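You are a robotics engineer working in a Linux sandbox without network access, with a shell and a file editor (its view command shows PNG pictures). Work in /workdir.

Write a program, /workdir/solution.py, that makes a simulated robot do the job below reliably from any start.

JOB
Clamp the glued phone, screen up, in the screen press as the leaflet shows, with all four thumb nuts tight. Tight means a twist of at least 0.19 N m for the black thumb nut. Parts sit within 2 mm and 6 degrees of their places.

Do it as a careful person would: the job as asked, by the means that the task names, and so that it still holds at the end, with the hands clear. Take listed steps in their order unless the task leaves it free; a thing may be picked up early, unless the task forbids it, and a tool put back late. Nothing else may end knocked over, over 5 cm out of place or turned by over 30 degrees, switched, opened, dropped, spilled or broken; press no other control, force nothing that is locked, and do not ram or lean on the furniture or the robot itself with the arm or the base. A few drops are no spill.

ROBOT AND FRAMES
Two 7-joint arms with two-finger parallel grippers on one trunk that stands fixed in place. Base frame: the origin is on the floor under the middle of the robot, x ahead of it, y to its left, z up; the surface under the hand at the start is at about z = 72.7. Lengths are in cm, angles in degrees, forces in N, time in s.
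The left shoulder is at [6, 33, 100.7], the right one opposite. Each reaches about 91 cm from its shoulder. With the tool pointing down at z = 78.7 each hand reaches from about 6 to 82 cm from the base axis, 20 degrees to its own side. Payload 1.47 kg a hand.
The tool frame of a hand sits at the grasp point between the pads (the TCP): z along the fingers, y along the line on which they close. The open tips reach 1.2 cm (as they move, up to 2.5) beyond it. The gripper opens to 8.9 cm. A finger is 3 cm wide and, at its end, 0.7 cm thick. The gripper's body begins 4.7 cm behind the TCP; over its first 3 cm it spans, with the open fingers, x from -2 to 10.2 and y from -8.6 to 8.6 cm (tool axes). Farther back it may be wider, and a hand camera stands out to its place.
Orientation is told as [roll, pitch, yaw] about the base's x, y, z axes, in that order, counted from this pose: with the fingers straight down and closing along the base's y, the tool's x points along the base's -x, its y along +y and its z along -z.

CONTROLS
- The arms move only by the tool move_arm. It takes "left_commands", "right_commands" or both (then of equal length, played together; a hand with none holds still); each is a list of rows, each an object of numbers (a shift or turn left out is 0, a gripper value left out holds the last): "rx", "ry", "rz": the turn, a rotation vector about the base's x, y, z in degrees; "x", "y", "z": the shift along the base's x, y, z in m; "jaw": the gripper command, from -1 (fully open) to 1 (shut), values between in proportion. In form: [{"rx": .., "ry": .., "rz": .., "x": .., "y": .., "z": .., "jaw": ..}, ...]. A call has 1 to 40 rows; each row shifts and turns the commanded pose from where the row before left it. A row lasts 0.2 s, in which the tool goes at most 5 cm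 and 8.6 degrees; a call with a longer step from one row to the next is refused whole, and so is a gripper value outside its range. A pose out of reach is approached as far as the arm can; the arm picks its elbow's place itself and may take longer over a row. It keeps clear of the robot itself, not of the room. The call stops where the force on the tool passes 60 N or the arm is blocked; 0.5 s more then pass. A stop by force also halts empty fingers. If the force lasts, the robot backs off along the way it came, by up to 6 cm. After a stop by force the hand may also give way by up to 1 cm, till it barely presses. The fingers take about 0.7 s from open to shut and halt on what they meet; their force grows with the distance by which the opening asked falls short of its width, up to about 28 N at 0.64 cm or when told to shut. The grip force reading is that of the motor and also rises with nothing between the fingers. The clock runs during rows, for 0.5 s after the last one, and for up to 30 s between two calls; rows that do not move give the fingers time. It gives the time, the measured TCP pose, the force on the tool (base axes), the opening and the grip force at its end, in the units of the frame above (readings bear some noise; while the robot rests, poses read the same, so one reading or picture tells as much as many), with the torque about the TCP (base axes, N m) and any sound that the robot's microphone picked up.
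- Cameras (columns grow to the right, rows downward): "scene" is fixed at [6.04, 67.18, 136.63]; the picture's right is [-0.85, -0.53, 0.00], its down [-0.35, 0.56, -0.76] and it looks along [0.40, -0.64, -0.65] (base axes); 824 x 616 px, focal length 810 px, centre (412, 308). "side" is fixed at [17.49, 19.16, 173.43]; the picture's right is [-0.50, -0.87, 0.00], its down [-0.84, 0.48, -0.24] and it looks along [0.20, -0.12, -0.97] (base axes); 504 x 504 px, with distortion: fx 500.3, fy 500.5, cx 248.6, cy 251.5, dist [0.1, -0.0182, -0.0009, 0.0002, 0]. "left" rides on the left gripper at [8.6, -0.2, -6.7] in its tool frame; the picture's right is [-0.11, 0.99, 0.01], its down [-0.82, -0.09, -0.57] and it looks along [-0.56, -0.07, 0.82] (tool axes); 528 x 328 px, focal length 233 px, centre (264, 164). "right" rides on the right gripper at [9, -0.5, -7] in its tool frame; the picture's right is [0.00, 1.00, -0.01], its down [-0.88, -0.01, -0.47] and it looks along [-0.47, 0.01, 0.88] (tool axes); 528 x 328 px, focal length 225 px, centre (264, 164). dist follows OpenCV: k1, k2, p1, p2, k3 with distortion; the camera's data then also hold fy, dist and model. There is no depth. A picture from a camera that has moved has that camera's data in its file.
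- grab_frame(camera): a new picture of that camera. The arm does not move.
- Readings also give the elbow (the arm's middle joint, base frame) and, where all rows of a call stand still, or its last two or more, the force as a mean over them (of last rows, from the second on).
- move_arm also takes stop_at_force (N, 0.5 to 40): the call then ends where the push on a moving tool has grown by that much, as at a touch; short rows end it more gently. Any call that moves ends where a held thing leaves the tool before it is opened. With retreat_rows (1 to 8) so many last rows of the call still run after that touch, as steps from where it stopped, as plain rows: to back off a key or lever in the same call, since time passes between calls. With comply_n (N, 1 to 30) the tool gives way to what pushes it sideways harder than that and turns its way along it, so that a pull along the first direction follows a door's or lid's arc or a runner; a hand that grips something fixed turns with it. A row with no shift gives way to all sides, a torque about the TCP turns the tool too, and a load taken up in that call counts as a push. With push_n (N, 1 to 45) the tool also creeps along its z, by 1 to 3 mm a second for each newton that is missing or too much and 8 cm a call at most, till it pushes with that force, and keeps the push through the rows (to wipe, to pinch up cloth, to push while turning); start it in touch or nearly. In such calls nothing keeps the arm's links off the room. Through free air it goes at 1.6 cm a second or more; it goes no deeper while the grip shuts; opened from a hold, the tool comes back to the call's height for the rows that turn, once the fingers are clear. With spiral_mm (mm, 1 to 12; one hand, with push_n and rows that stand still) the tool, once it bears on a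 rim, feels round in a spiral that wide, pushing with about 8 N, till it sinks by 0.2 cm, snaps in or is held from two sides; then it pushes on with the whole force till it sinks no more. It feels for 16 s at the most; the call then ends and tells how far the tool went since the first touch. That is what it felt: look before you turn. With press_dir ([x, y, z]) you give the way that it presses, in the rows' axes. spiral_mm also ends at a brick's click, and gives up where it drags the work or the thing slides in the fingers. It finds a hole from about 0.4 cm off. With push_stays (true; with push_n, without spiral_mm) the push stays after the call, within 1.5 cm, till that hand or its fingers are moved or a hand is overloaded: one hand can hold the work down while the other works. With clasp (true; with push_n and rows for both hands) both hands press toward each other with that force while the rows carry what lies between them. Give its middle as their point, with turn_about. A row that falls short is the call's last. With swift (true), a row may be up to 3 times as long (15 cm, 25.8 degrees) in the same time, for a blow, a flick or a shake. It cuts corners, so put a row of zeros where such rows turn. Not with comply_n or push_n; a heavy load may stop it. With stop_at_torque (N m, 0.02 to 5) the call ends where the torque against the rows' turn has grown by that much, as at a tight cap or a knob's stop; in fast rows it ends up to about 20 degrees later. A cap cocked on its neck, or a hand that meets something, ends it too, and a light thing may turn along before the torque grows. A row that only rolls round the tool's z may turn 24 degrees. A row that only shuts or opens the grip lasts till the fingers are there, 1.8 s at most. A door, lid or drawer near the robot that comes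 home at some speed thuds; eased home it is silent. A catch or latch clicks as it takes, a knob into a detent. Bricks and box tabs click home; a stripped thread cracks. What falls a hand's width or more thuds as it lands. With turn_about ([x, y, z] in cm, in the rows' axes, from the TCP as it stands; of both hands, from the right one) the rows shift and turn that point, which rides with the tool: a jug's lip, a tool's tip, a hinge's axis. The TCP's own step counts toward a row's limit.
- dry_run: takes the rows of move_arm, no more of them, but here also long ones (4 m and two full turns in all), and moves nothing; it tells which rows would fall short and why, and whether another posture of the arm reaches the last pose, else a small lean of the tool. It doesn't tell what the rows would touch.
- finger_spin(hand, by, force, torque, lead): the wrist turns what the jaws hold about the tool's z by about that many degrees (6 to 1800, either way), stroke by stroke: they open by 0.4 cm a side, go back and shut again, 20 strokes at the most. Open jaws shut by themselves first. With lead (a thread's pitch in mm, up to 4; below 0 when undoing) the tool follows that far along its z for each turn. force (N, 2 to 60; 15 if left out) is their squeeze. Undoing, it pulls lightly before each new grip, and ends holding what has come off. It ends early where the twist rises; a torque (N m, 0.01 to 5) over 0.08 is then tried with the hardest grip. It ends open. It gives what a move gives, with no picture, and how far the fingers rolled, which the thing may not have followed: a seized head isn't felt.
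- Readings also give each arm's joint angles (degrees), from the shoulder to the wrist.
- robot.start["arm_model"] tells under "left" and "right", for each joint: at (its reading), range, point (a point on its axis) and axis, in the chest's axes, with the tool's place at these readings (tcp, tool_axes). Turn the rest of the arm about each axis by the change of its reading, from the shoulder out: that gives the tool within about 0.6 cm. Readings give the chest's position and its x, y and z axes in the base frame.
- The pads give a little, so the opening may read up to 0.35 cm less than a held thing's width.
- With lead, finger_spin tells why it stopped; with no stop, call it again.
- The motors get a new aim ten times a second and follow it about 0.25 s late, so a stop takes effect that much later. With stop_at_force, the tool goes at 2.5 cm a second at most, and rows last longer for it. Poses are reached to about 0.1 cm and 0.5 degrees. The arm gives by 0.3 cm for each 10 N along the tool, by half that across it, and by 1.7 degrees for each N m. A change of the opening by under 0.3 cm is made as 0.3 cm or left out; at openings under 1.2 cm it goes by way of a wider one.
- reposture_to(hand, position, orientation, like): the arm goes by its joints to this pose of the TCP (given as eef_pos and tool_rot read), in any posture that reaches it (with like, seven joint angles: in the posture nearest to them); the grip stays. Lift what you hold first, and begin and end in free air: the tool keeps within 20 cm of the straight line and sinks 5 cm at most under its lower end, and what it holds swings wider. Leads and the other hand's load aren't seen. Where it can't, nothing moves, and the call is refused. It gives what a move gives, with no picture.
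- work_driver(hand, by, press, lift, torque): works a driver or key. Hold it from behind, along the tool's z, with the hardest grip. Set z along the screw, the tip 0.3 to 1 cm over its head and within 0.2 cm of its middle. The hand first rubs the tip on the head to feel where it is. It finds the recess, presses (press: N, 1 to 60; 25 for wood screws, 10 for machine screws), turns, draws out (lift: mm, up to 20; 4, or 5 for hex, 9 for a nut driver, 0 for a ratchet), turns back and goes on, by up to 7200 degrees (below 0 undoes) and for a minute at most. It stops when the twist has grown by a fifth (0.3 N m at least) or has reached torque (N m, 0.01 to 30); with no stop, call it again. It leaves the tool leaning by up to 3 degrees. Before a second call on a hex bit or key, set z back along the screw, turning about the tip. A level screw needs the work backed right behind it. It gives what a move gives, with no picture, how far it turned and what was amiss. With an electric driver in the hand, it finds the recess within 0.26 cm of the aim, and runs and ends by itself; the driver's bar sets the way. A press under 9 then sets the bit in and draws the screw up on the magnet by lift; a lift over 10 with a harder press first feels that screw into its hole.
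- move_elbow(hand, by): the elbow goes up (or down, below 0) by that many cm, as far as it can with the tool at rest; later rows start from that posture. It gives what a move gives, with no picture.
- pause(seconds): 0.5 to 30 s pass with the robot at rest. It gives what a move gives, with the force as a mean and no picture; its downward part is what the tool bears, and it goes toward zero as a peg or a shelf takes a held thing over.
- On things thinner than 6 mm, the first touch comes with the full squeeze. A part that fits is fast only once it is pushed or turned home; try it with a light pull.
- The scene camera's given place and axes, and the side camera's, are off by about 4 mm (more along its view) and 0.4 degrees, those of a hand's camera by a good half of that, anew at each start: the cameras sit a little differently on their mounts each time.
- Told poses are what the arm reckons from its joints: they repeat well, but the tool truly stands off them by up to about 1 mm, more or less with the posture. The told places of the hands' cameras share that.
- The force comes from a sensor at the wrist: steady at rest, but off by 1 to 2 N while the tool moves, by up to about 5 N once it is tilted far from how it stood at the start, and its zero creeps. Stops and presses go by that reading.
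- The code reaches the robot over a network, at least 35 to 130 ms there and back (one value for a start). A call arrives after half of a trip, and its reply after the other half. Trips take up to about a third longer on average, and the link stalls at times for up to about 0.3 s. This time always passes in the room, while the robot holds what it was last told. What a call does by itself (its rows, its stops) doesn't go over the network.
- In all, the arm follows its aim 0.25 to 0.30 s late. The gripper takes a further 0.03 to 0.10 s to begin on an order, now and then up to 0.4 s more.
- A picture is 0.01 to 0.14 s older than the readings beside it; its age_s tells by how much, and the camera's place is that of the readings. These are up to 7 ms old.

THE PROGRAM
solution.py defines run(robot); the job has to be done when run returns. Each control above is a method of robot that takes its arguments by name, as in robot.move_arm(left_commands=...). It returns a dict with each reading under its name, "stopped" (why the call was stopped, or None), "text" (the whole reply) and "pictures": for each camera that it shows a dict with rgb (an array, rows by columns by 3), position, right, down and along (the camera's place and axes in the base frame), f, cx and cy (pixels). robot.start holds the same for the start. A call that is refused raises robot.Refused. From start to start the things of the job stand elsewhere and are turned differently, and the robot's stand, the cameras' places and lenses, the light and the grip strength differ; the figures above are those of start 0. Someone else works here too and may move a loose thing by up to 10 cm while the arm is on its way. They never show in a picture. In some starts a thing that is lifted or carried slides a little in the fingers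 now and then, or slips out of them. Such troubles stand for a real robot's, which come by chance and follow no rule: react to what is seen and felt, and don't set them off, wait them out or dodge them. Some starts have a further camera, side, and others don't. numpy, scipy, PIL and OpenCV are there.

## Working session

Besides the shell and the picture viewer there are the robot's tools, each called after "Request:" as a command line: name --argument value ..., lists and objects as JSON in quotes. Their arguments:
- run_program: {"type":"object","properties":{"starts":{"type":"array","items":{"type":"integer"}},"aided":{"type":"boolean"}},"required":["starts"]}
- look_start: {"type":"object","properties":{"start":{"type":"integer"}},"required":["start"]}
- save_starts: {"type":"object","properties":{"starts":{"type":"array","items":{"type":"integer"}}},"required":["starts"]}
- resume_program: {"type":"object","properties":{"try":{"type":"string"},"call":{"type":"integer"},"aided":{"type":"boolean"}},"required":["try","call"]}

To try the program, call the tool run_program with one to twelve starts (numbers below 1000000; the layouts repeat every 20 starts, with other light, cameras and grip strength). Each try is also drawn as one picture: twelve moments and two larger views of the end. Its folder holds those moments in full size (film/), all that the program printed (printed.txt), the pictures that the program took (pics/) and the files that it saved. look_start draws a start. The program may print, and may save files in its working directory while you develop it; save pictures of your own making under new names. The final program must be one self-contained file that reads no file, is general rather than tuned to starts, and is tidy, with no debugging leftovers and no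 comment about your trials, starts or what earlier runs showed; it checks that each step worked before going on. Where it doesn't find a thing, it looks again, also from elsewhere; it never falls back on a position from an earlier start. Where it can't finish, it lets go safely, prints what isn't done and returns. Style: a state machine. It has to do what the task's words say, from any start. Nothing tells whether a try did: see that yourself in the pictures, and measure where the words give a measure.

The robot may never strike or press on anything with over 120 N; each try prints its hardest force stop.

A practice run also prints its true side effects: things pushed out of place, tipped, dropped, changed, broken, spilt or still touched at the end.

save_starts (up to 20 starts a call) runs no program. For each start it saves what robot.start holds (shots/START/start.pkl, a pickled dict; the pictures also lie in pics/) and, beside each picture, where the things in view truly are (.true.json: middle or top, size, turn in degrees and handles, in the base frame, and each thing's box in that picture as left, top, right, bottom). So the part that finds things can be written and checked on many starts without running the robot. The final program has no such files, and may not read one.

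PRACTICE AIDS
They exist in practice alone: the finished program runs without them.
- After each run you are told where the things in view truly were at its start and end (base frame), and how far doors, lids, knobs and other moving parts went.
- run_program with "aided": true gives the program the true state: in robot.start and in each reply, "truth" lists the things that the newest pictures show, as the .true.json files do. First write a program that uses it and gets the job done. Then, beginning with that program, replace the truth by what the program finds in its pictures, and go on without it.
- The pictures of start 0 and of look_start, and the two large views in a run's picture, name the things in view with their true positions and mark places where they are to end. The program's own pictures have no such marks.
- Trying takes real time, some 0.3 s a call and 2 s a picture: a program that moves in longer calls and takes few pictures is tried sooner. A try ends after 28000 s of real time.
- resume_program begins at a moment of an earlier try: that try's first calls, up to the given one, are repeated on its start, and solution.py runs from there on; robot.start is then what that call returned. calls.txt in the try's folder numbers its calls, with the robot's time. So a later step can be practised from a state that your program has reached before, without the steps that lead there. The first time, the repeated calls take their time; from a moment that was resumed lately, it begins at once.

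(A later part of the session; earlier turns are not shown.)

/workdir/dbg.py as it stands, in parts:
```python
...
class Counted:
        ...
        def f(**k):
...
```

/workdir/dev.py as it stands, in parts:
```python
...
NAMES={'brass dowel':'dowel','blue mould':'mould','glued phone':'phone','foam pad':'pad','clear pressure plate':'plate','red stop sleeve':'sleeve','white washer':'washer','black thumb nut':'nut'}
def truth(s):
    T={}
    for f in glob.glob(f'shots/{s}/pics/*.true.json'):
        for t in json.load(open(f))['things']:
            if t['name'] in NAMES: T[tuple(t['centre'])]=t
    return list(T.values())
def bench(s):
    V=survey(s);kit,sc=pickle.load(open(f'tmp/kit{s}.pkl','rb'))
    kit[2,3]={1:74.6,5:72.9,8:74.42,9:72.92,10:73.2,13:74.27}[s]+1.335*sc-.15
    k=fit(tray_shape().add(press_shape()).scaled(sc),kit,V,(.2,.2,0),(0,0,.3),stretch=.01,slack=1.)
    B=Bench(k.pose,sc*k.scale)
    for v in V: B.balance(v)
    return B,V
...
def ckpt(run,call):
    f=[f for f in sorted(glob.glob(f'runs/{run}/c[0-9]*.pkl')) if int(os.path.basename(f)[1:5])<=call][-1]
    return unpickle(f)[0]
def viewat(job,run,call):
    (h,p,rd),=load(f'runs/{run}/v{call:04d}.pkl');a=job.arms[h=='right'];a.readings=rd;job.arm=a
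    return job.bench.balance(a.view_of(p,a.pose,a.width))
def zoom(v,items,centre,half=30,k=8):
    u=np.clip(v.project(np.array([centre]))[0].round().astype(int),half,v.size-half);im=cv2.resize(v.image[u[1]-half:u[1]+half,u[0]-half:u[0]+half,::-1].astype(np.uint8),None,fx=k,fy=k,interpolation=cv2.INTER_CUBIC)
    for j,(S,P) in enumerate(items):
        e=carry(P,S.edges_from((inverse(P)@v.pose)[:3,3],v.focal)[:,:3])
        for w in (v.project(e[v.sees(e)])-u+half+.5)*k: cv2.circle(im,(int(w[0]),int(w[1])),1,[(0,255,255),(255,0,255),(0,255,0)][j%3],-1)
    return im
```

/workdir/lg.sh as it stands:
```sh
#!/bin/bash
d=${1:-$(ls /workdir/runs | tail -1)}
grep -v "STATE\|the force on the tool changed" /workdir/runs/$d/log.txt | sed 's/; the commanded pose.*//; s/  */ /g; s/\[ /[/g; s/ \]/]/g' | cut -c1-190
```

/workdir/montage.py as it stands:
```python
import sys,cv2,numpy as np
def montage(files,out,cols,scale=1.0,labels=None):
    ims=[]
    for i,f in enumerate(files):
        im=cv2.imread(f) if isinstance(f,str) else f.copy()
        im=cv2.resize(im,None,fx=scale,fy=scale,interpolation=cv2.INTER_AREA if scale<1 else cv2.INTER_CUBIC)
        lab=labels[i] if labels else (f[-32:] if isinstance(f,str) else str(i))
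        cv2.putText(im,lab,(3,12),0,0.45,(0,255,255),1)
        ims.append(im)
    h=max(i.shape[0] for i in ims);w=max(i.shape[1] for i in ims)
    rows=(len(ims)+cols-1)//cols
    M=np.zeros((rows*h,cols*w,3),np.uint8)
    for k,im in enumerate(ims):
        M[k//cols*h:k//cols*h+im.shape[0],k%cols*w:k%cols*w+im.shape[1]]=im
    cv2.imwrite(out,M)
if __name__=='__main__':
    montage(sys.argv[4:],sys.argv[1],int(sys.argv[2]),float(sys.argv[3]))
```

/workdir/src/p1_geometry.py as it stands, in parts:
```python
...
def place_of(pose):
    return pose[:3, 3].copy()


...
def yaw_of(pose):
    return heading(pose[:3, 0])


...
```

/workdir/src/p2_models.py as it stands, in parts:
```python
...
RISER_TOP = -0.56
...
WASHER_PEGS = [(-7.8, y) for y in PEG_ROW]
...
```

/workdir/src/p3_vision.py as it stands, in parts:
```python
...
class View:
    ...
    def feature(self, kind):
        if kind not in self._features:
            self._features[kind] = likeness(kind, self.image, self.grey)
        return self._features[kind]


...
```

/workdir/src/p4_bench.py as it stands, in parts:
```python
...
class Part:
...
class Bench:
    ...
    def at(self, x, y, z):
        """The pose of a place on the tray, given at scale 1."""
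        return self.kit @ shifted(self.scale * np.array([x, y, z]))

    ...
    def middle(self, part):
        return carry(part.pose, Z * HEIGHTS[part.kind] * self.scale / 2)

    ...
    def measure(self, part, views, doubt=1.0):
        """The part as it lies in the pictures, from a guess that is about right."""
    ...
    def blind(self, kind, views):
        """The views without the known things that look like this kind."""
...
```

```bash
cd /workdir && for s in 13 9 2; do echo == $s; ./lg.sh 032_start$s | grep "stock sleeve\|MOVE sleeve\|SETBACK.*sleeve" -A0 | cut -c1-190; ./lg.sh 032_start$s | grep "SETBACK.*sleeve" -B2 | grep seen.*[0-9]; done
```

```text
== 13
[49] stock sleeve [43.61 23.39 75.12] t0 q1.00 [39.47 16.17 75.12] t0 q0.99 [34.69 9.29 74.36] t0 q0.92 [65.46 -7.21 74.27] t90 q0.74
--
[141] stock sleeve [43.61 23.38 75.12] t0 q1.00 [39.49 16.21 75.12] t0 q1.00 [34.7 9.33 74.36] t0 q0.92
--
[251] stock sleeve [43.63 23.38 75.12] t0 q1.00 [39.49 16.17 75.12] t0 q1.00 [65.5 -7.24 74.27] t90 q0.89 [34.67 9.3 74.36] t0 q0.85
--
[387] MOVE sleeve left 2.971 relays 0 [34.67 9.3 74.36] yaw/lean [142. 0. 82. 0.] seat 3
--
[389] SETBACK the sleeve is not where it was seen 
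--
[408] stock sleeve [43.62 23.38 75.12] t0 q1.00 [39.49 16.21 75.12] t0 q1.00 [34.7 9.34 74.36] t0 q0.89
--
[410] MOVE sleeve left 2.971 relays 0 [34.7 9.34 74.36] yaw/lean [142. 0. 82. 0.] seat 3
--
[412] SETBACK the sleeve is not where it was seen 
--
[431] stock sleeve [39.52 16.17 75.12] t0 q1.00 [43.64 23.38 75.12] t0 q1.00 [34.67 9.29 74.36] t0 q0.88 [65.48 -7.21 74.27] t90 q0.87
--
[433] MOVE sleeve left 2.971 relays 0 [34.67 9.29 74.36] yaw/lean [142. 0. 82. 0.] seat 3
--
[435] SETBACK the sleeve is not where it was seen 
[389] seen [-0.59 0.51 0.] 0.0 [0.57 0.52] [0. 0.01 0.] 0.24
[412] seen [-0.66 0.48 0.] 0.0 [0.54 0.52] [0. -0. 0.] 0.215
[435] seen [-0.57 0.54 0.] 0.0 [0.5 0.53] [-0.01 0.01 0.] 0.206
== 9
[49] stock sleeve [41.9 14.1 73.77] t0 q1.00 [62.53 14.08 73.05] t0 q0.96 [32.96 1.41 73.05] t0 q0.88 [62.13 22.26 72.96] t90 q0.82
--
[235] MOVE sleeve left 3.272 relays 0 [32.96 1.41 73.05] yaw/lean [130. 0. 100. 0.] seat 3
--
[237] SETBACK the sleeve is not where it was seen 
--
[256] stock sleeve [41.9 14.13 73.77] t0 q1.00 [32.98 1.38 73.05] t0 q0.91 [62.57 14.09 73.05] t0 q0.88 [62.12 22.26 72.96] t90 q0.74
--
[257] MOVE sleeve right 3.389 relays 0 [32.98 1.38 73.05] yaw/lean [235. 0. 280. 0.] seat 3
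--
[259] SETBACK the sleeve is not where it was seen 
--
[278] stock sleeve [41.88 14.11 73.77] t0 q0.97 [32.97 1.38 73.05] t0 q0.91 [62.52 14.08 73.05] t0 q0.88 [62.12 22.25 72.96] t90 q0.88
--
[279] MOVE sleeve left 3.445 relays 0 [62.52 14.08 73.05] yaw/lean [145. 10. 100. 10.] seat 3
--
[281] SETBACK the sleeve is not where it was seen 
[237] seen [-0.54 0.53 0.] 0.0 [0.49 0.52] [0. -0. 0.] 0.213
[259] seen [-0.5 -0.44 0.] 0.0 [0.57 0.53] [0. -0. 0.] 0.252
[281] seen [-0.47 0.23 -0.] 0.0 [0.57 0.6] [-0.01 0.01 0.01] 0.295
== 2
[49] stock sleeve [28.92 9.58 73.77] t0 q0.99 [29.85 26.87 73.77] t0 q0.96 [60.84 24.66 73.77] t0 q0.87
--
[94] stock sleeve [36.42 42.31 73.77] t0 q1.00 [28.95 9.58 73.77] t0 q0.99 [29.89 26.94 73.77] t0 q0.98 [60.84 24.7 73.77] t0 q0.89
--
[270] MOVE sleeve left 3.257 relays 0 [60.84 24.7 73.77] yaw/lean [119. 0. 89. 0.] seat 1
--
[272] SETBACK the sleeve is not where it was seen 
--
[291] stock sleeve [36.39 42.31 73.77] t0 q1.00 [28.95 9.58 73.77] t0 q0.99 [29.86 26.93 73.77] t0 q0.99 [60.81 24.71 73.77] t0 q0.82
--
[292] MOVE sleeve right 3.534 relays 0 [28.95 9.58 73.77] yaw/lean [239. 0. 269. 0.] seat 1
--
[321] MOVE sleeve left 3.301 relays 0 [60.81 24.71 73.77] yaw/lean [119. 0. 90. 0.] seat 2
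--
[323] SETBACK the sleeve is not where it was seen 
--
[342] stock sleeve [29.88 26.93 73.77] t0 q0.98 [36.4 42.3 73.77] t0 q0.98 [60.82 24.72 73.77] t0 q0.90
--
[344] MOVE sleeve left 3.301 relays 0 [60.82 24.72 73.77] yaw/lean [119. 0. 90. 0.] seat 2
--
[346] SETBACK the sleeve is not where it was seen 
--
[365] stock sleeve [36.44 42.3 73.77] t0 q0.95 [60.79 24.56 73.77] t0 q0.95 [29.84 26.88 73.77] t0 q0.88
--
[367] MOVE sleeve left 3.3 relays 0 [60.79 24.56 73.77] yaw/lean [119. 0. 90. 0.] seat 2
--
[369] SETBACK the sleeve is not where it was seen 
[272] seen [-0.49 0.45 0.03] 0.0 [0.62 0.57] [0.01 0. 0.] 0.293
[323] seen [-0.46 0.4 0.02] 0.0 [0.64 0.57] [0.01 0. 0.] 0.335
[346] seen [-0.48 0.42 -0.01] 0.0 [0.6 0.59] [-0. 0.01 -0.01] 0.306
[369] seen [-0.42 0.57 -0.01] 0.0 [0.6 0.57] [-0. 0.01 -0.02] 0.294
```

```bash
cd /workdir && cat > t15.py <<'E'
from dev import *
ims=[];L=[]
for r,c in (('032_start13',389),('032_start9',237),('032_start9',259),('032_start9',281),('032_start2',272),('032_start3',273),('032_start6',436),('032_start6',459)):
    job=ckpt(r,c-1);v=viewat(job,r,c);B=job.bench;p=job.move.part
    s=B.measure(p,B.blind(p.kind,[v]),2.0)
    T=[t for t in truth(int(r.split('start')[1])) if NAMES[t['name']]==p.kind]
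    t=min(T,key=lambda t:np.linalg.norm(np.array(t['centre'])-B.middle(p))) if T else None
    print(r,c,B.middle(p),B.middle(s),s.detail,t)
    ims.append(zoom(v,[(B.shapes[p.kind],p.pose),(B.shapes[p.kind],s.pose)],B.middle(p),40,4));L.append(f'{r} {c}')
montage(ims,'tmp/m.png',4,1.0,L)
E
python t15.py
```

```text
032_start13 389 [34.67  9.3  74.36] [34.08  9.81 74.36] (np.float64(0.5717094602205551), np.float64(0.5219298234168206)) {'name': 'red stop sleeve', 'centre': [34.6, 9.4, 74.4], 'size': [1.8, 1.8, 1.9], 'yaw': 126.0, 'tilt': 0, 'foot_top_z': [73.5, 75.4], 'box': [168, 55, 184, 68]}
032_start9 237 [32.96  1.41 73.05] [32.43  1.94 73.05] (np.float64(0.4854375673654295), np.float64(0.5239130423393195)) {'name': 'red stop sleeve', 'centre': [32.8, 1.4, 73.1], 'size': [1.7, 1.7, 1.8], 'yaw': -117.0, 'tilt': 0, 'foot_top_z': [72.2, 74.0], 'box': [131, 25, 150, 41]}
032_start9 259 [32.98  1.38 73.05] [32.49  0.94 73.05] (np.float64(0.5731606316711148), np.float64(0.530956847033852)) {'name': 'red stop sleeve', 'centre': [32.8, 1.4, 73.1], 'size': [1.7, 1.7, 1.8], 'yaw': -117.0, 'tilt': 0, 'foot_top_z': [72.2, 74.0], 'box': [131, 25, 150, 41]}
032_start9 281 [62.52 14.08 73.05] [62.04 14.3  73.05] (np.float64(0.5725837911678777), np.float64(0.6009852201946176)) {'name': 'red stop sleeve', 'centre': [62.3, 14.1, 73.1], 'size': [1.7, 1.7, 1.8], 'yaw': 29.0, 'tilt': 0, 'foot_top_z': [72.2, 74.0], 'box': [237, 206, 246, 218]}
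032_start2 272 [60.84 24.7  73.77] [60.36 25.15 73.8 ] (np.float64(0.6195969133175299), np.float64(0.5724020433178841)) {'name': 'red stop sleeve', 'centre': [60.7, 24.5, 73.8], 'size': [1.7, 1.7, 1.9], 'yaw': -124.0, 'tilt': 0, 'foot_top_z': [72.9, 74.8], 'box': [128, 149, 144, 162]}
032_start3 273 [66.66 17.29 75.5 ] [66.2  17.59 75.5 ] (np.float64(0.6008798343504782), np.float64(0.6179775267011741)) {'name': 'red stop sleeve', 'centre': [66.4, 17.4, 75.6], 'size': [1.8, 1.8, 1.9], 'yaw': 158.0, 'tilt': 0, 'foot_top_z': [74.6, 76.5], 'box': [244, 209, 253, 221]}
032_start6 436 [44.46  0.72 74.7 ] [43.84  0.73 74.7 ] (np.float64(0.5491041019329083), np.float64(0.6233183842526494)) {'name': 'red stop sleeve', 'centre': [44.3, 0.7, 74.8], 'size': [1.8, 1.8, 1.9], 'yaw': 166.0, 'tilt': 0, 'foot_top_z': [73.9, 75.8], 'box': [145, 103, 163, 120]}
032_start6 459 [44.48  0.73 74.7 ] [43.92  0.72 74.7 ] (np.float64(0.5013490307539578), np.float64(0.6455981926735932)) {'name': 'red stop sleeve', 'centre': [44.3, 0.7, 74.8], 'size': [1.8, 1.8, 1.9], 'yaw': 166.0, 'tilt': 0, 'foot_top_z': [73.9, 75.8], 'box': [145, 103, 163, 120]}
```

View /workdir/tmp/m.png

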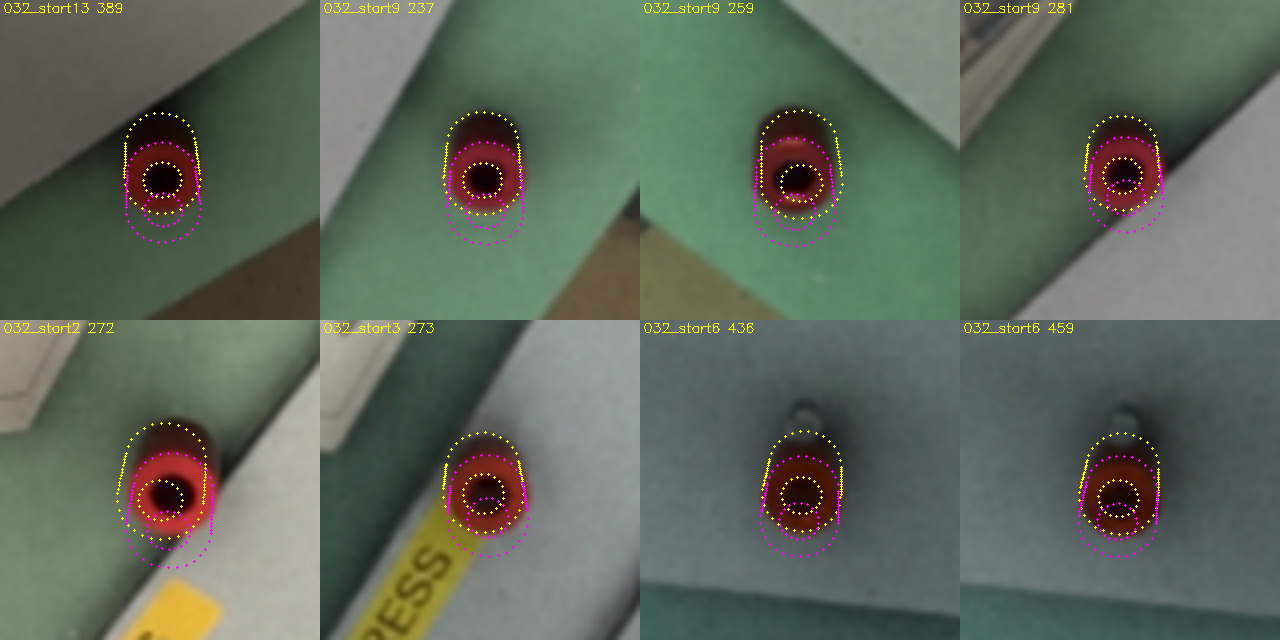

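```bash
cd /workdir && ./lg.sh 032_start3 | grep "stock washer\|SETBACK"; python - <<'E'
from dev import *
r='032_start3'
T=[t for t in truth(3) if NAMES[t['name']]=='washer'];print(T)
job=ckpt(r,357);B=job.bench
F=[int(f[-8:-4]) for f in sorted(glob.glob(f'runs/{r}/v*.pkl')) if 357<int(f[-8:-4])<=376];print(F)
V=[viewat(job,r,c) for c in F]
montage([v.image[...,::-1].astype(np.uint8) for v in V],'tmp/m.png',3,1.0,[str(c) for c in F])
E
```

```text
[49] stock washer [55.53 -18.18 75.54] t0 q0.88 [57.02 -24.15 75.54] t0 q0.80 [58.48 -30.03 75.54] t0 q0.76 [60.1 -36.05 75.54] t0 q0.74
[273] SETBACK the sleeve is not where it was seen 
[292] stock washer
[357] SETBACK no washer is to be seen 
[376] stock washer
[376] SETBACK no washer is to be seen 
[395] stock washer
[395] SETBACK no washer is to be seen 
[{'name': 'white washer', 'centre': [55.4, -18.1, 75.6], 'size': [2.2, 2.2, 0.4], 'yaw': -83.0, 'tilt': 0, 'foot_top_z': [75.4, 75.8], 'box': [63, 162, 76, 172]}, {'name': 'white washer', 'centre': [56.9, -24.0, 75.6], 'size': [2.2, 2.2, 0.4], 'yaw': -57.0, 'tilt': 0, 'foot_top_z': [75.4, 75.8], 'box': [35, 168, 49, 178]}, {'name': 'white washer', 'centre': [58.3, -29.9, 75.6], 'size': [2.2, 2.2, 0.4], 'yaw': 110.0, 'tilt': 0, 'foot_top_z': [75.4, 75.8], 'box': [9, 173, 23, 183]}, {'name': 'white washer', 'centre': [60.0, -35.9, 75.6], 'size': [2.2, 2.2, 0.4], 'yaw': -80.0, 'tilt': 0, 'foot_top_z': [75.4, 75.8]}]
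[361, 363, 365, 367, 370, 372, 374, 376]
```

View /workdir/tmp/m.png

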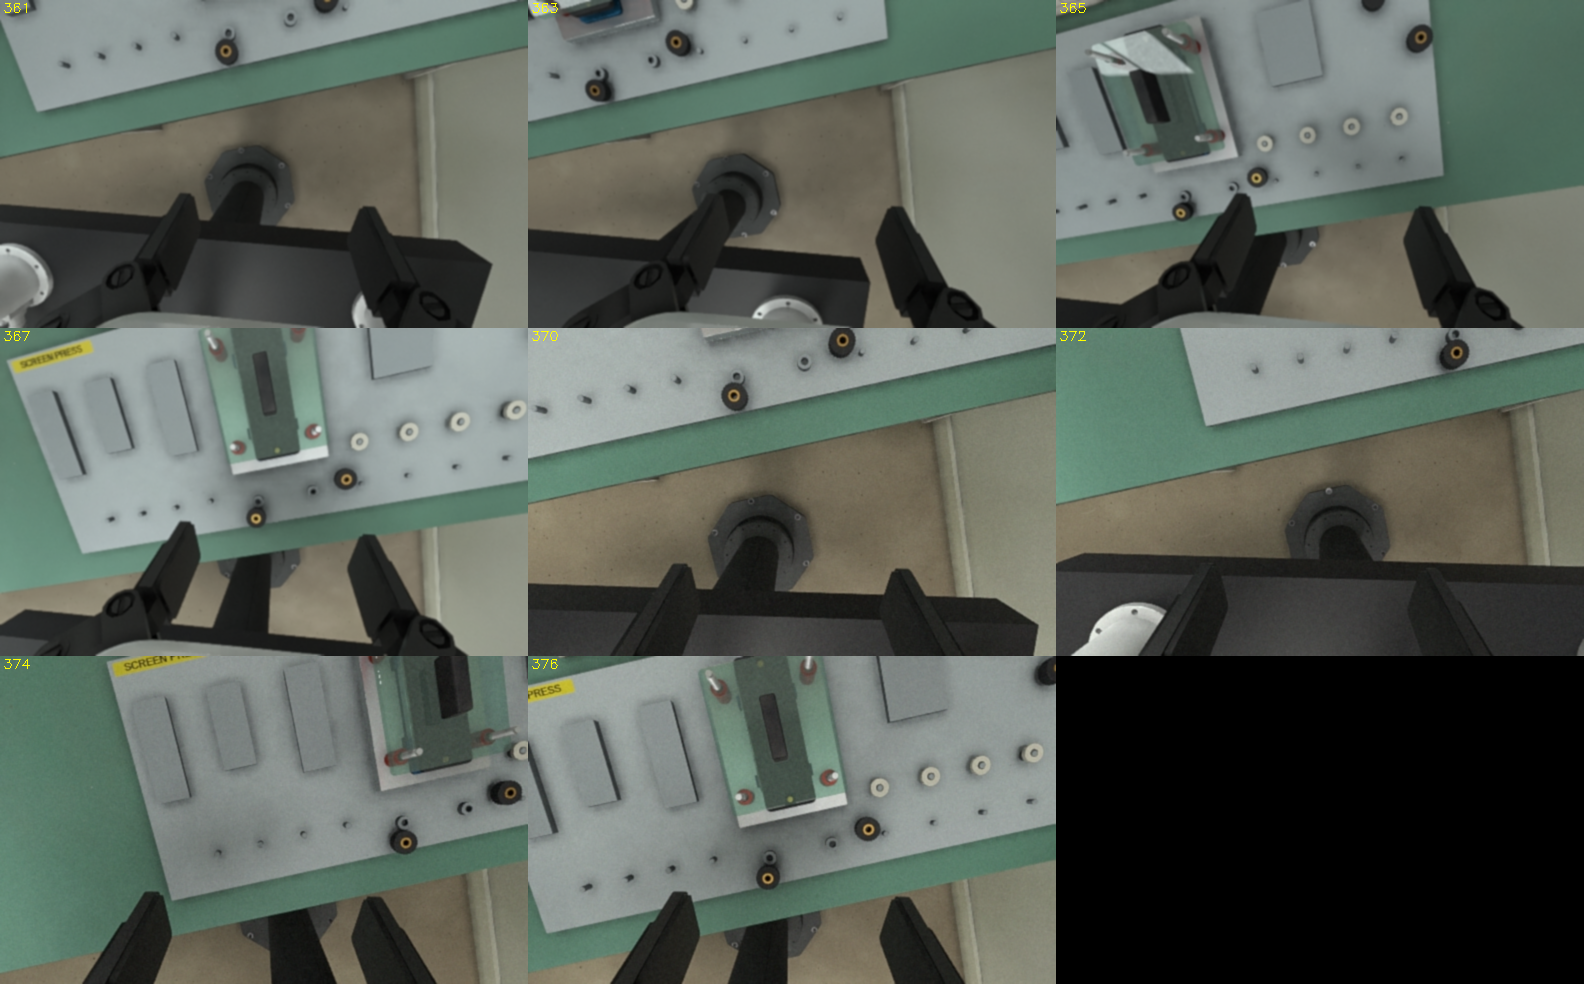

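```bash
cd /workdir && ./lg.sh 032_start3 | grep "again"; python - <<'E'
from dev import *
r='032_start3'
for a,b in ((357,376),):
  job=ckpt(r,b);B=job.bench;print(place_of(B.kit),yaw_of(B.kit),place_of(B.base),place_of(ckpt(r,60).bench.kit))
  F=[int(f[-8:-4]) for f in sorted(glob.glob(f'runs/{r}/v*.pkl')) if a<int(f[-8:-4])<=b]
  V=[viewat(job,r,c) for c in F]
  ims=[]
  for x,y in WASHER_PEGS:
    p=Part('washer',B.at(x,y,RISER_TOP));s=B.measure(p,B.blind('washer',V));print(B.middle(p),B.middle(s),s.detail,s.quality)
    for v in (V[2],V[3],V[7]):
        ims.append(zoom(v,[(B.shapes['washer'],s.pose)],B.middle(p),20,6))
    ims.append(cv2.cvtColor(np.clip(V[[2,3,7,7][len(ims)//4]].feature('washer')[60:300,280:520]*60+100,0,255).astype(np.uint8),cv2.COLOR_GRAY2BGR))
  print([v.grey for v in V])
montage(ims,'tmp/m.png',4,1.0)
E
```

```text
[49] again 0.261 0.683 0
[49] again 0.212 0.821 0
[265] stop: stopped in row 3 (right hand): it sank and bears again, or is held from two sides
[292] again 5.204 0.604 10
[292] again 0.259 0.77 0
[313] stop: stopped in row 3 (left hand): it sank and bears again, or is held from two sides
[376] again 0.022 0.647 0
[376] again 0.29 0.753 0
[395] again 0.164 0.631 0
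[395] again 0.29 0.747 0
[55.64 -7.23 75.91] 13.94530039532246 [60.45 -5.89 75.91] [60.64 -5.86 75.91]
[ 50.48 -19.52  75.54] [ 50.66 -19.18  75.06] (np.float64(0.5657709235433576), np.float64(0.16898608343181468)) 0.07727413437371611
[ 51.95 -25.44  75.54] [ 51.91 -25.62  76.  ] (np.float64(0.35805346593351944), np.float64(0.0008051529784177513)) 0.0001474606445408138
[ 53.42 -31.37  75.54] [ 53.69 -31.53  75.04] (np.float64(0.34917765457936667), np.float64(0.0)) 0.0
[ 54.89 -37.29  75.54] [ 55.02 -37.25  75.54] (np.float64(0.3475636133067861), np.float64(0.0)) 0.0
[array([ 89.85, 122.25, 106.83], dtype=float32), array([ 90.24, 119.69, 106.03], dtype=float32), array([ 98.57, 122.68, 110.24], dtype=float32), array([108.76, 135.97, 124.38], dtype=float32), array([ 93.24, 127.9 , 109.47], dtype=float32), array([ 91.81, 125.73, 108.38], dtype=float32), array([ 88.83, 116.59, 102.68], dtype=float32), array([105.28, 126.92, 111.58], dtype=float32)]
```

View /workdir/tmp/m.png

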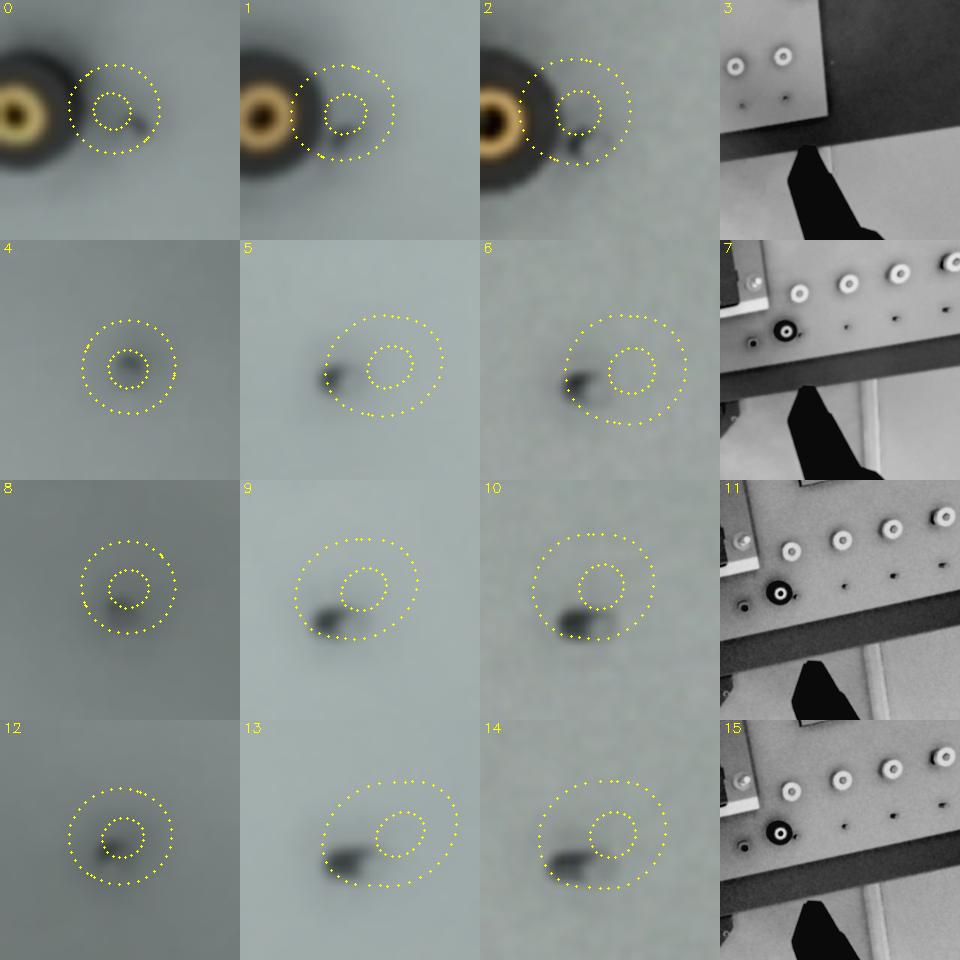

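```bash
cd /workdir && cat shots/*/pics/*.true.json | grep -o '"name": "[^"]*"' | sort | uniq -c | sort -rn | head -30; for s in 1 13 17 6 3 9 2; do echo == $s; ./lg.sh 032_start$s | sed -n '/MOVE mould/,/MOVE phone/p' | grep "MOVE mould\|held\|entry\|spiral\|sunk\|SETBACK\|SLID\|check\|grip" | sed 's/depth//' | cut -c1-150 | head -14; done
```

```text
    512 "name": "white washer"
    512 "name": "red stop sleeve"
    256 "name": "brass dowel"
    256 "name": "black thumb nut"
    128 "name": "glued phone"
    128 "name": "foam pad"
    128 "name": "clear pressure plate"
    128 "name": "blue mould"
== 1
[111] MOVE mould left 1.558 relays 0 [72.16 8.24 75.55] yaw/lean [183. 20. 175. 20.] seat 0
[118] grip -0.286 15.3 [-1.5 -1.6 2.5]
[121] held [-0. -0.01 0.02] [0.01 0.66 -0.06] 0.898 [-0.04 -0.01 0.05] [-0.1 0.82 -0.11] 0.898
[124] held [-0.03 0.02 -0.02] [-0.11 -0.14 -0.04] 0.887 [-0.04 0.02 -0.01] [-0.17 -0.19 -0.05] 0.887
[127] entry [0.07 0.02 1.49] [-0.06 -0.21 -0.11]  1.729 [0.9 1.2 2.2] 270.9
[128] sunk [0.13 0.02 0.94] [0.08 -0.82 0.16]  1.729 [0.7 0.8 3.6] 274.4
[129] SETBACK the mould did not go down 
[132] held [-0.04 0.04 -0.12] [0.23 2.02 -0.42] 0.759 [0.01 -0.02 0.06] [-0.43 6.28 0.08] 0.746
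[135] held [0.03 -0.02 0.01] [-0.04 1.4 0.31] 0.867 [0.05 -0.04 0.1] [-0.45 3.03 0.3] 0.868
[143] entry [0.07 -0.01 0.64] [0.03 0.26 0.02]  1.729 [0.4 -0.6 -0.6] 296.4
[144] sunk [0.06 -0.05 -0.03] [0.24 0.44 -0.12]  1.729 [-1.1 -0.1 4.4] 299.2
[149] check mould [0.05 0.09 0.] [0.08 0.1 -0.02] 0.853 305.2
== 13
[114] MOVE mould right 1.035 relays 0 [52.81 3.57 75.2] yaw/lean [167. 0. 173. 0.] seat 0
[121] grip -0.672 5.0 [0.8 0.4 3.3]
[122] SETBACK the mould did not come up 
[142] MOVE mould left 1.608 relays 0 [52.75 3.41 75.2] yaw/lean [169. 0. 173. 0.] seat 0
[149] grip -0.632 5.7 [1. 0.8 2.4]
[152] held [0.05 0.01 0.02] [0.31 -0.48 -0.17] 0.876 [0.08 0.01 -0.01] [0.37 -0.51 -0.17] 0.88
[155] held [0.02 -0.01 -0.] [0.1 0.2 0.03] 0.88 [0.04 -0.01 -0.03] [0.12 0.21 0.02] 0.883
[161] entry [0. -0.04 1.69] [-0.6 -0.04 0.07]  1.712 [-0.8 -0.1 2.7] 324.3
[165] entry [0.04 -0.06 1.73] [-0.48 0.05 -0.03]  1.712 [-0.6 0.1 2.6] 329.3
[171] entry [0.06 0.02 1.75] [-0.47 0.15 -0.03]  1.712 [-0.5 0.4 3.] 336.8
[182] entry [-0.04 -0.03 1.71] [-0.71 -0.12 0.07]  1.712 [0.7 -1.3 2.5] 350.4
[207] entry [-0.09 -0.04 1.7] [-0.27 0.12 -0.13]  1.712 [0.3 -1.3 3.3] 380.9
[213] entry [-0.06 -0.16 1.74] [-0.07 0.09 -0.03]  1.712 [-0.3 0.6 2.6] 388.3
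[224] entry [0.01 -0.11 1.73] [-0.07 0.09 -0.03]  1.712 [-0.4 0.6 2.7] 401.9
== 17
[125] MOVE mould left 0.154 relays 0 [59.62 10.16 75.09] yaw/lean [177. 0. 174. 0.] seat 0
[132] grip -0.53 6.8 [-0.2 0.1 1.9]
[135] held [-0.01 0.01 -0.02] [-0.16 -0.27 -0.1] 0.831 [0. 0.01 -0.04] [-0.17 -0.27 -0.09] 0.831
[138] held [-0.01 -0.02 -0.01] [0.08 0.04 0.04] 0.835 [-0. -0.02 -0.01] [0.06 0.04 0.04] 0.834
[155] entry [-0.01 -0.02 1.79] [-0.08 0.04 -0.04]  1.743 [1.1 -0.5 2.1] 330.1
[166] entry [0.08 -0.14 1.78] [0.02 0.03 -0.04]  1.743 [-0.9 0.5 4.] 343.7
[172] entry [0.09 0.08 1.84] [-0.11 -0.26 -0.04]  1.743 [-0.1 -0.1 2.8] 351.2
[177] entry [-0.01 0.01 1.81] [-0.11 -0.26 -0.04]  1.743 [1.1 -1. 2.4] 357.6
[183] entry [0. -0.02 1.79] [-0.1 -0.16 -0.04]  1.743 [-1.2 0.6 2.8] 365.2
[194] entry [0.03 -0.15 1.77] [-0.11 -0.26 -0.04]  1.743 [-0.3 -0.2 2.9] 378.9
[198] entry [0.05 -0.07 1.77] [-0.09 -0.06 -0.14]  1.743 [-0.7 0.5 4.1] 384.0
[200] stop: stopped in row 3 (left hand): it sank and bears again, or is held from two sides
[200] spiral [0.02 -0.08 0.77] [0.27 4.43 0.26]  1.743 [-0.5 -0.6 1.5] 389.5
[201] sunk [0.02 -0.08 0.77] [0.36 4.42 0.36]  1.743 [-2.2 1. 4.6] 392.3
== 6
[124] MOVE mould right 0.103 relays 0 [60.24 3.29 74.77] yaw/lean [180. 0. 180. 0.] seat 0
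[131] grip -0.416 8.7 [0.3 -0.3 2.2]
[134] held [-0.01 -0.03 -0.02] [0.2 -0.52 -0.05] 0.835 [0.01 -0.03 -0.04] [0.23 -0.55 -0.04] 0.835
[137] held [0. 0.04 -0.01] [-0.09 0.25 -0.03] 0.817 [0.01 0.04 -0.02] [-0.11 0.25 -0.03] 0.819
[139] entry [0.02 -0.02 1.83] [0.2 -0.23 0.07]  1.732 [-0.2 -0.6 2.2] 313.8
[143] entry [0.12 0.01 1.77] [0.21 0.17 0.07]  1.732 [-1. -0.8 2.8] 318.9
[154] entry [0.07 0.05 1.76] [0.11 0.17 0.07]  1.732 [-0.8 -0.8 2.6] 332.3
[159] entry [-0.05 0.06 1.77] [-0.09 -0.03 0.06]  1.732 [-0.5 -0.6 2.5] 338.6
[170] entry [0.03 0.01 1.71] [-0.09 0.47 -0.13]  1.732 [-0.9 -0.7 2.8] 352.0
[181] entry [0.02 -0.01 1.57] [-0.09 0.77 -0.03]  1.732 [0.2 -0.7 2.] 365.4
[192] entry [-0.02 -0.08 1.52] [-0.08 0.97 -0.03]  1.732 [-0.7 -0.6 2.7] 378.8
[193] sunk [-0.04 -0.05 1.44] [0.02 1.57 -0.03]  1.732 [-0.3 -0.7 2.9] 382.2
[194] SETBACK the mould did not go down 
[197] held [-0.01 -0.02 -0.04] [0.13 -1.03 -0.04] 0.823 [0.02 -0.02 -0.07] [0.11 -1.05 -0.05] 0.823
== 3
[102] MOVE mould left 0.443 relays 0 [57.6 8.1 75.57] yaw/lean [186. 0. 194. 0.] seat 0
[109] grip -0.474 11.6 [0.5 -0.8 1.7]
[112] held [0.01 -0. 0.01] [0.12 -0.51 0.08] 0.813 [0.02 -0. 0.] [0.12 -0.53 0.1] 0.815
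[115] held [-0. 0.01 -0.01] [-0. 0.16 0.] 0.81 [0.02 0.02 0.04] [-0.08 0.97 -0.04] 0.724
[117] entry [0.06 0.05 1.02] [-0.03 0.04 -0.03]  1.728 [0.2 -0.5 -0.5] 240.1
[118] sunk [0.05 -0. -0.09] [-0.03 -0.37 0.07]  1.728 [-2.2 1.2 5.4] 243.1
[123] check mould [0.06 -0.01 0.] [-0.09 -0.35 0.14] 0.914 249.1
== 9
[110] MOVE mould left 0.225 relays 0 [51.39 10.15 73.84] yaw/lean [192. 0. 190. 0.] seat 0
[117] grip -0.623 7.2 [-1.3 0.5 3.1]
[120] held [0.04 -0.03 0.03] [-0.2 -0.51 0.26] 0.883 [0.07 -0.02 0.09] [-0.18 0.58 0.15] 0.776
[123] held [0. 0.02 -0.01] [-0.38 0. -0.27] 0.871 [0.04 0.02 0.06] [-0.05 1.12 -0.26] 0.769
[136] entry [0.02 -0.05 1.59] [0.15 0.43 0.04]  1.623 [-1.9 0.6 2.9] 300.1
[142] entry [-0.04 -0.02 1.35] [0.16 0.34 0.04]  1.623 [-0.5 -0.1 -0.4] 308.0
[143] sunk [0.03 -0.04 -0.13] [-0.35 0.35 -0.06]  1.623 [-0.1 -0.4 3.6] 311.3
[148] check mould [0.03 -0.04 0.] [-0.17 0.56 -0.18] 0.927 317.8
== 2
[128] MOVE mould left 0.098 relays 0 [48.25 19.02 74.59] yaw/lean [186. 0. 179. 0.] seat 0
[135] grip -0.436 14.9 [0.3 -1.9 2.4]
[138] held [-0.04 0.02 -0.04] [-0.78 -0.67 0.15] 0.819 [-0.04 0.02 -0.04] [-0.91 -0.68 0.15] 0.822
[141] held [0. -0. -0.] [-0.41 0.2 -0.02] 0.818 [0. -0. -0.] [-0.45 0.2 -0.02] 0.815
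[143] entry [0.08 -0.04 1.64] [-0.29 -0.52 0.07]  1.673 [-0.4 0.7 2.5] 292.2
[153] entry [0.18 -0.04 1.63] [-0.49 -0.62 0.07]  1.673 [-0.2 0.6 2.5] 304.4
[164] entry [0.1 0.08 1.53] [-0.39 -0.72 0.17]  1.673 [-0.9 0.8 3.3] 318.4
[170] entry [-0.05 0.1 0.71] [0.22 -0.03 -0.12]  1.673 [0.2 0.2 -0.4] 325.9
[171] sunk [-0.03 0.06 0.04] [-0.58 -0.02 -0.03]  1.673 [-0.2 1.2 4.9] 328.7
[176] check mould [-0.07 0.09 0.] [0.44 0.54 -0.07] 0.929 334.7
```

```bash
cd /workdir && for s in 13 17 6; do echo == $s; ./lg.sh 032_start$s | sed -n '/MOVE mould/,/MOVE phone/p' | sed -n '/did not go down/,$p'| grep "held\|entry\|spiral\|sunk\|SETBACK\|SLID\|check\|grip\|press" | sed 's/depth//' | cut -c1-150 | head -14; done; python - <<'E'
from dev import *
ims=[];L=[]
for r,cs in (('032_start17',(156,202)),('032_start13',(162,228)),('032_start6',(140,194))):
  for c in cs:
    job=ckpt(r,c-1);v=viewat(job,r,c)
    ims.append(cv2.resize(v.image[40:300,130:400,::-1].astype(np.uint8),None,fx=2,fy=2,interpolation=cv2.INTER_CUBIC));L.append(f'{r} {c}')
montage(ims,'tmp/m.png',3,1.0,L)
E
```

```text
== 13
[228] SETBACK the mould did not go down 
[259] grip -0.592 5.3 [-0.2 2.1 3.]
[262] held [0.07 -0.01 0.02] [-0.32 -0.35 -0.36] 0.838 [0.11 -0.01 -0.03] [-0.42 -0.37 -0.36] 0.842
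[262] press [0. 0. 0.] [-0.17 -0.08 0.19] 0.953 498
[265] held [0.01 0. -0.02] [-0.13 0.26 0.05] 0.775 [0.05 0. -0.06] [-0.16 0.27 0.05] 0.777
[265] press [-0. 0.03 0.] [-0.3 -0.01 0.03] 0.933 800
[268] entry [0.01 -0.02 1.67] [-0.17 -0.09 0.12]  1.712 [-0.5 0.3 2.9] 490.4
[279] entry [0.14 -0.07 1.74] [-0.17 -0.09 0.12]  1.712 [-0.6 0.1 2.9] 503.9
[287] entry [0.06 0.1 1.66] [-0.16 0.01 0.12]  1.712 [-0.3 0.1 2.8] 513.8
[291] entry [-0.04 0.09 1.72] [-0.08 -0.2 0.12]  1.712 [-1. 0.1 2.7] 518.8
[300] entry [-0.09 0. 1.68] [-0.2 -0.29 0.12]  1.712 [-0.4 0.1 3.1] 529.9
[304] entry [-0.02 -0.06 1.7] [-0.08 -0.2 0.02]  1.712 [2.1 1.4 2.3] 535.0
[309] entry [0.01 -0.09 1.7] [-0.07 -0.1 0.02]  1.712 [0.1 0.5 2.8] 541.3
[311] stop: stopped in row 3 (right hand): it sank and bears again, or is held from two sides
== 17
[202] SETBACK the mould did not go down 
[205] held [0. 0.01 0.02] [0.26 -0.45 -0.17] 0.567 [-0.02 -0.01 -0.06] [-0.11 -1.28 -0.05] 0.788
[205] SLID
[205] press [0.03 -0.01 0.] [-0.1 -0.31 0.13] 0.963 396
[208] held [0. 0.03 0.] [0.05 0.09 0.01] 0.767 [-0. 0.03 0.01] [0.02 0.1 0.02] 0.765
[208] press [-0.03 -0. 0.] [0.01 -0.11 -0.12] 0.915 766
[210] entry [-0.02 -0.03 0.92] [-0.16 -0.16 0.17]  1.743 [-0.5 -1.1 0.2] 407.1
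[211] sunk [-0.01 0.02 0.05] [-0.07 -0.27 0.18]  1.743 [-1. 0.3 4.7] 410.1
[216] press [0. 0.01 0.] [0.03 0.03 -0.01] 0.93 1087
[216] check mould [-0.03 -0.05 0.] [-0.12 0.6 -0.12] 0.927 415.9
== 6
[194] SETBACK the mould did not go down 
[197] held [-0.01 -0.02 -0.04] [0.13 -1.03 -0.04] 0.823 [0.02 -0.02 -0.07] [0.11 -1.05 -0.05] 0.823
[197] press [0. -0.01 0.] [-0.03 0.14 0.01] 0.939 468
[200] held [0.01 -0.02 0.01] [-0.18 0.12 0.05] 0.809 [0.02 -0.02 -0.] [-0.21 0.12 0.04] 0.808
[200] press [-0. 0.03 0.] [-0.09 0.19 0.] 0.935 799
[202] entry [0.03 0.03 1.83] [-0.15 0.09 0.04]  1.732 [-0.7 -0.9 2.7] 396.8
[206] entry [0.13 -0.02 1.8] [-0.35 -0.01 0.14]  1.732 [-0.6 -1. 2.4] 401.8
[217] entry [0.12 0.06 1.74] [-0.44 0.49 0.14]  1.732 [-0.5 -0.9 3.] 415.3
[221] entry [-0.01 0.1 1.79] [-0.25 0.19 0.24]  1.732 [0.2 -1. 2.4] 420.3
[248] entry [-0.09 -0.06 1.74] [-0.04 0.29 -0.16]  1.732 [-0.2 -0.8 2.3] 453.0
[261] entry [0.01 -0.15 1.67] [-0.15 0.09 0.14]  1.732 [-1. -0.8 2.2] 468.9
[271] entry [0.03 -0.12 1.63] [-0.15 0.19 0.14]  1.732 [-0.7 -1.5 2.4] 481.1
[273] stop: stopped in row 3 (right hand): it sank and bears again, or is held from two sides
[273] spiral [0.17 0. -0.02] [0.06 0.29 0.14]  1.732 [-0.2 -0.5 -0.2] 483.9
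```

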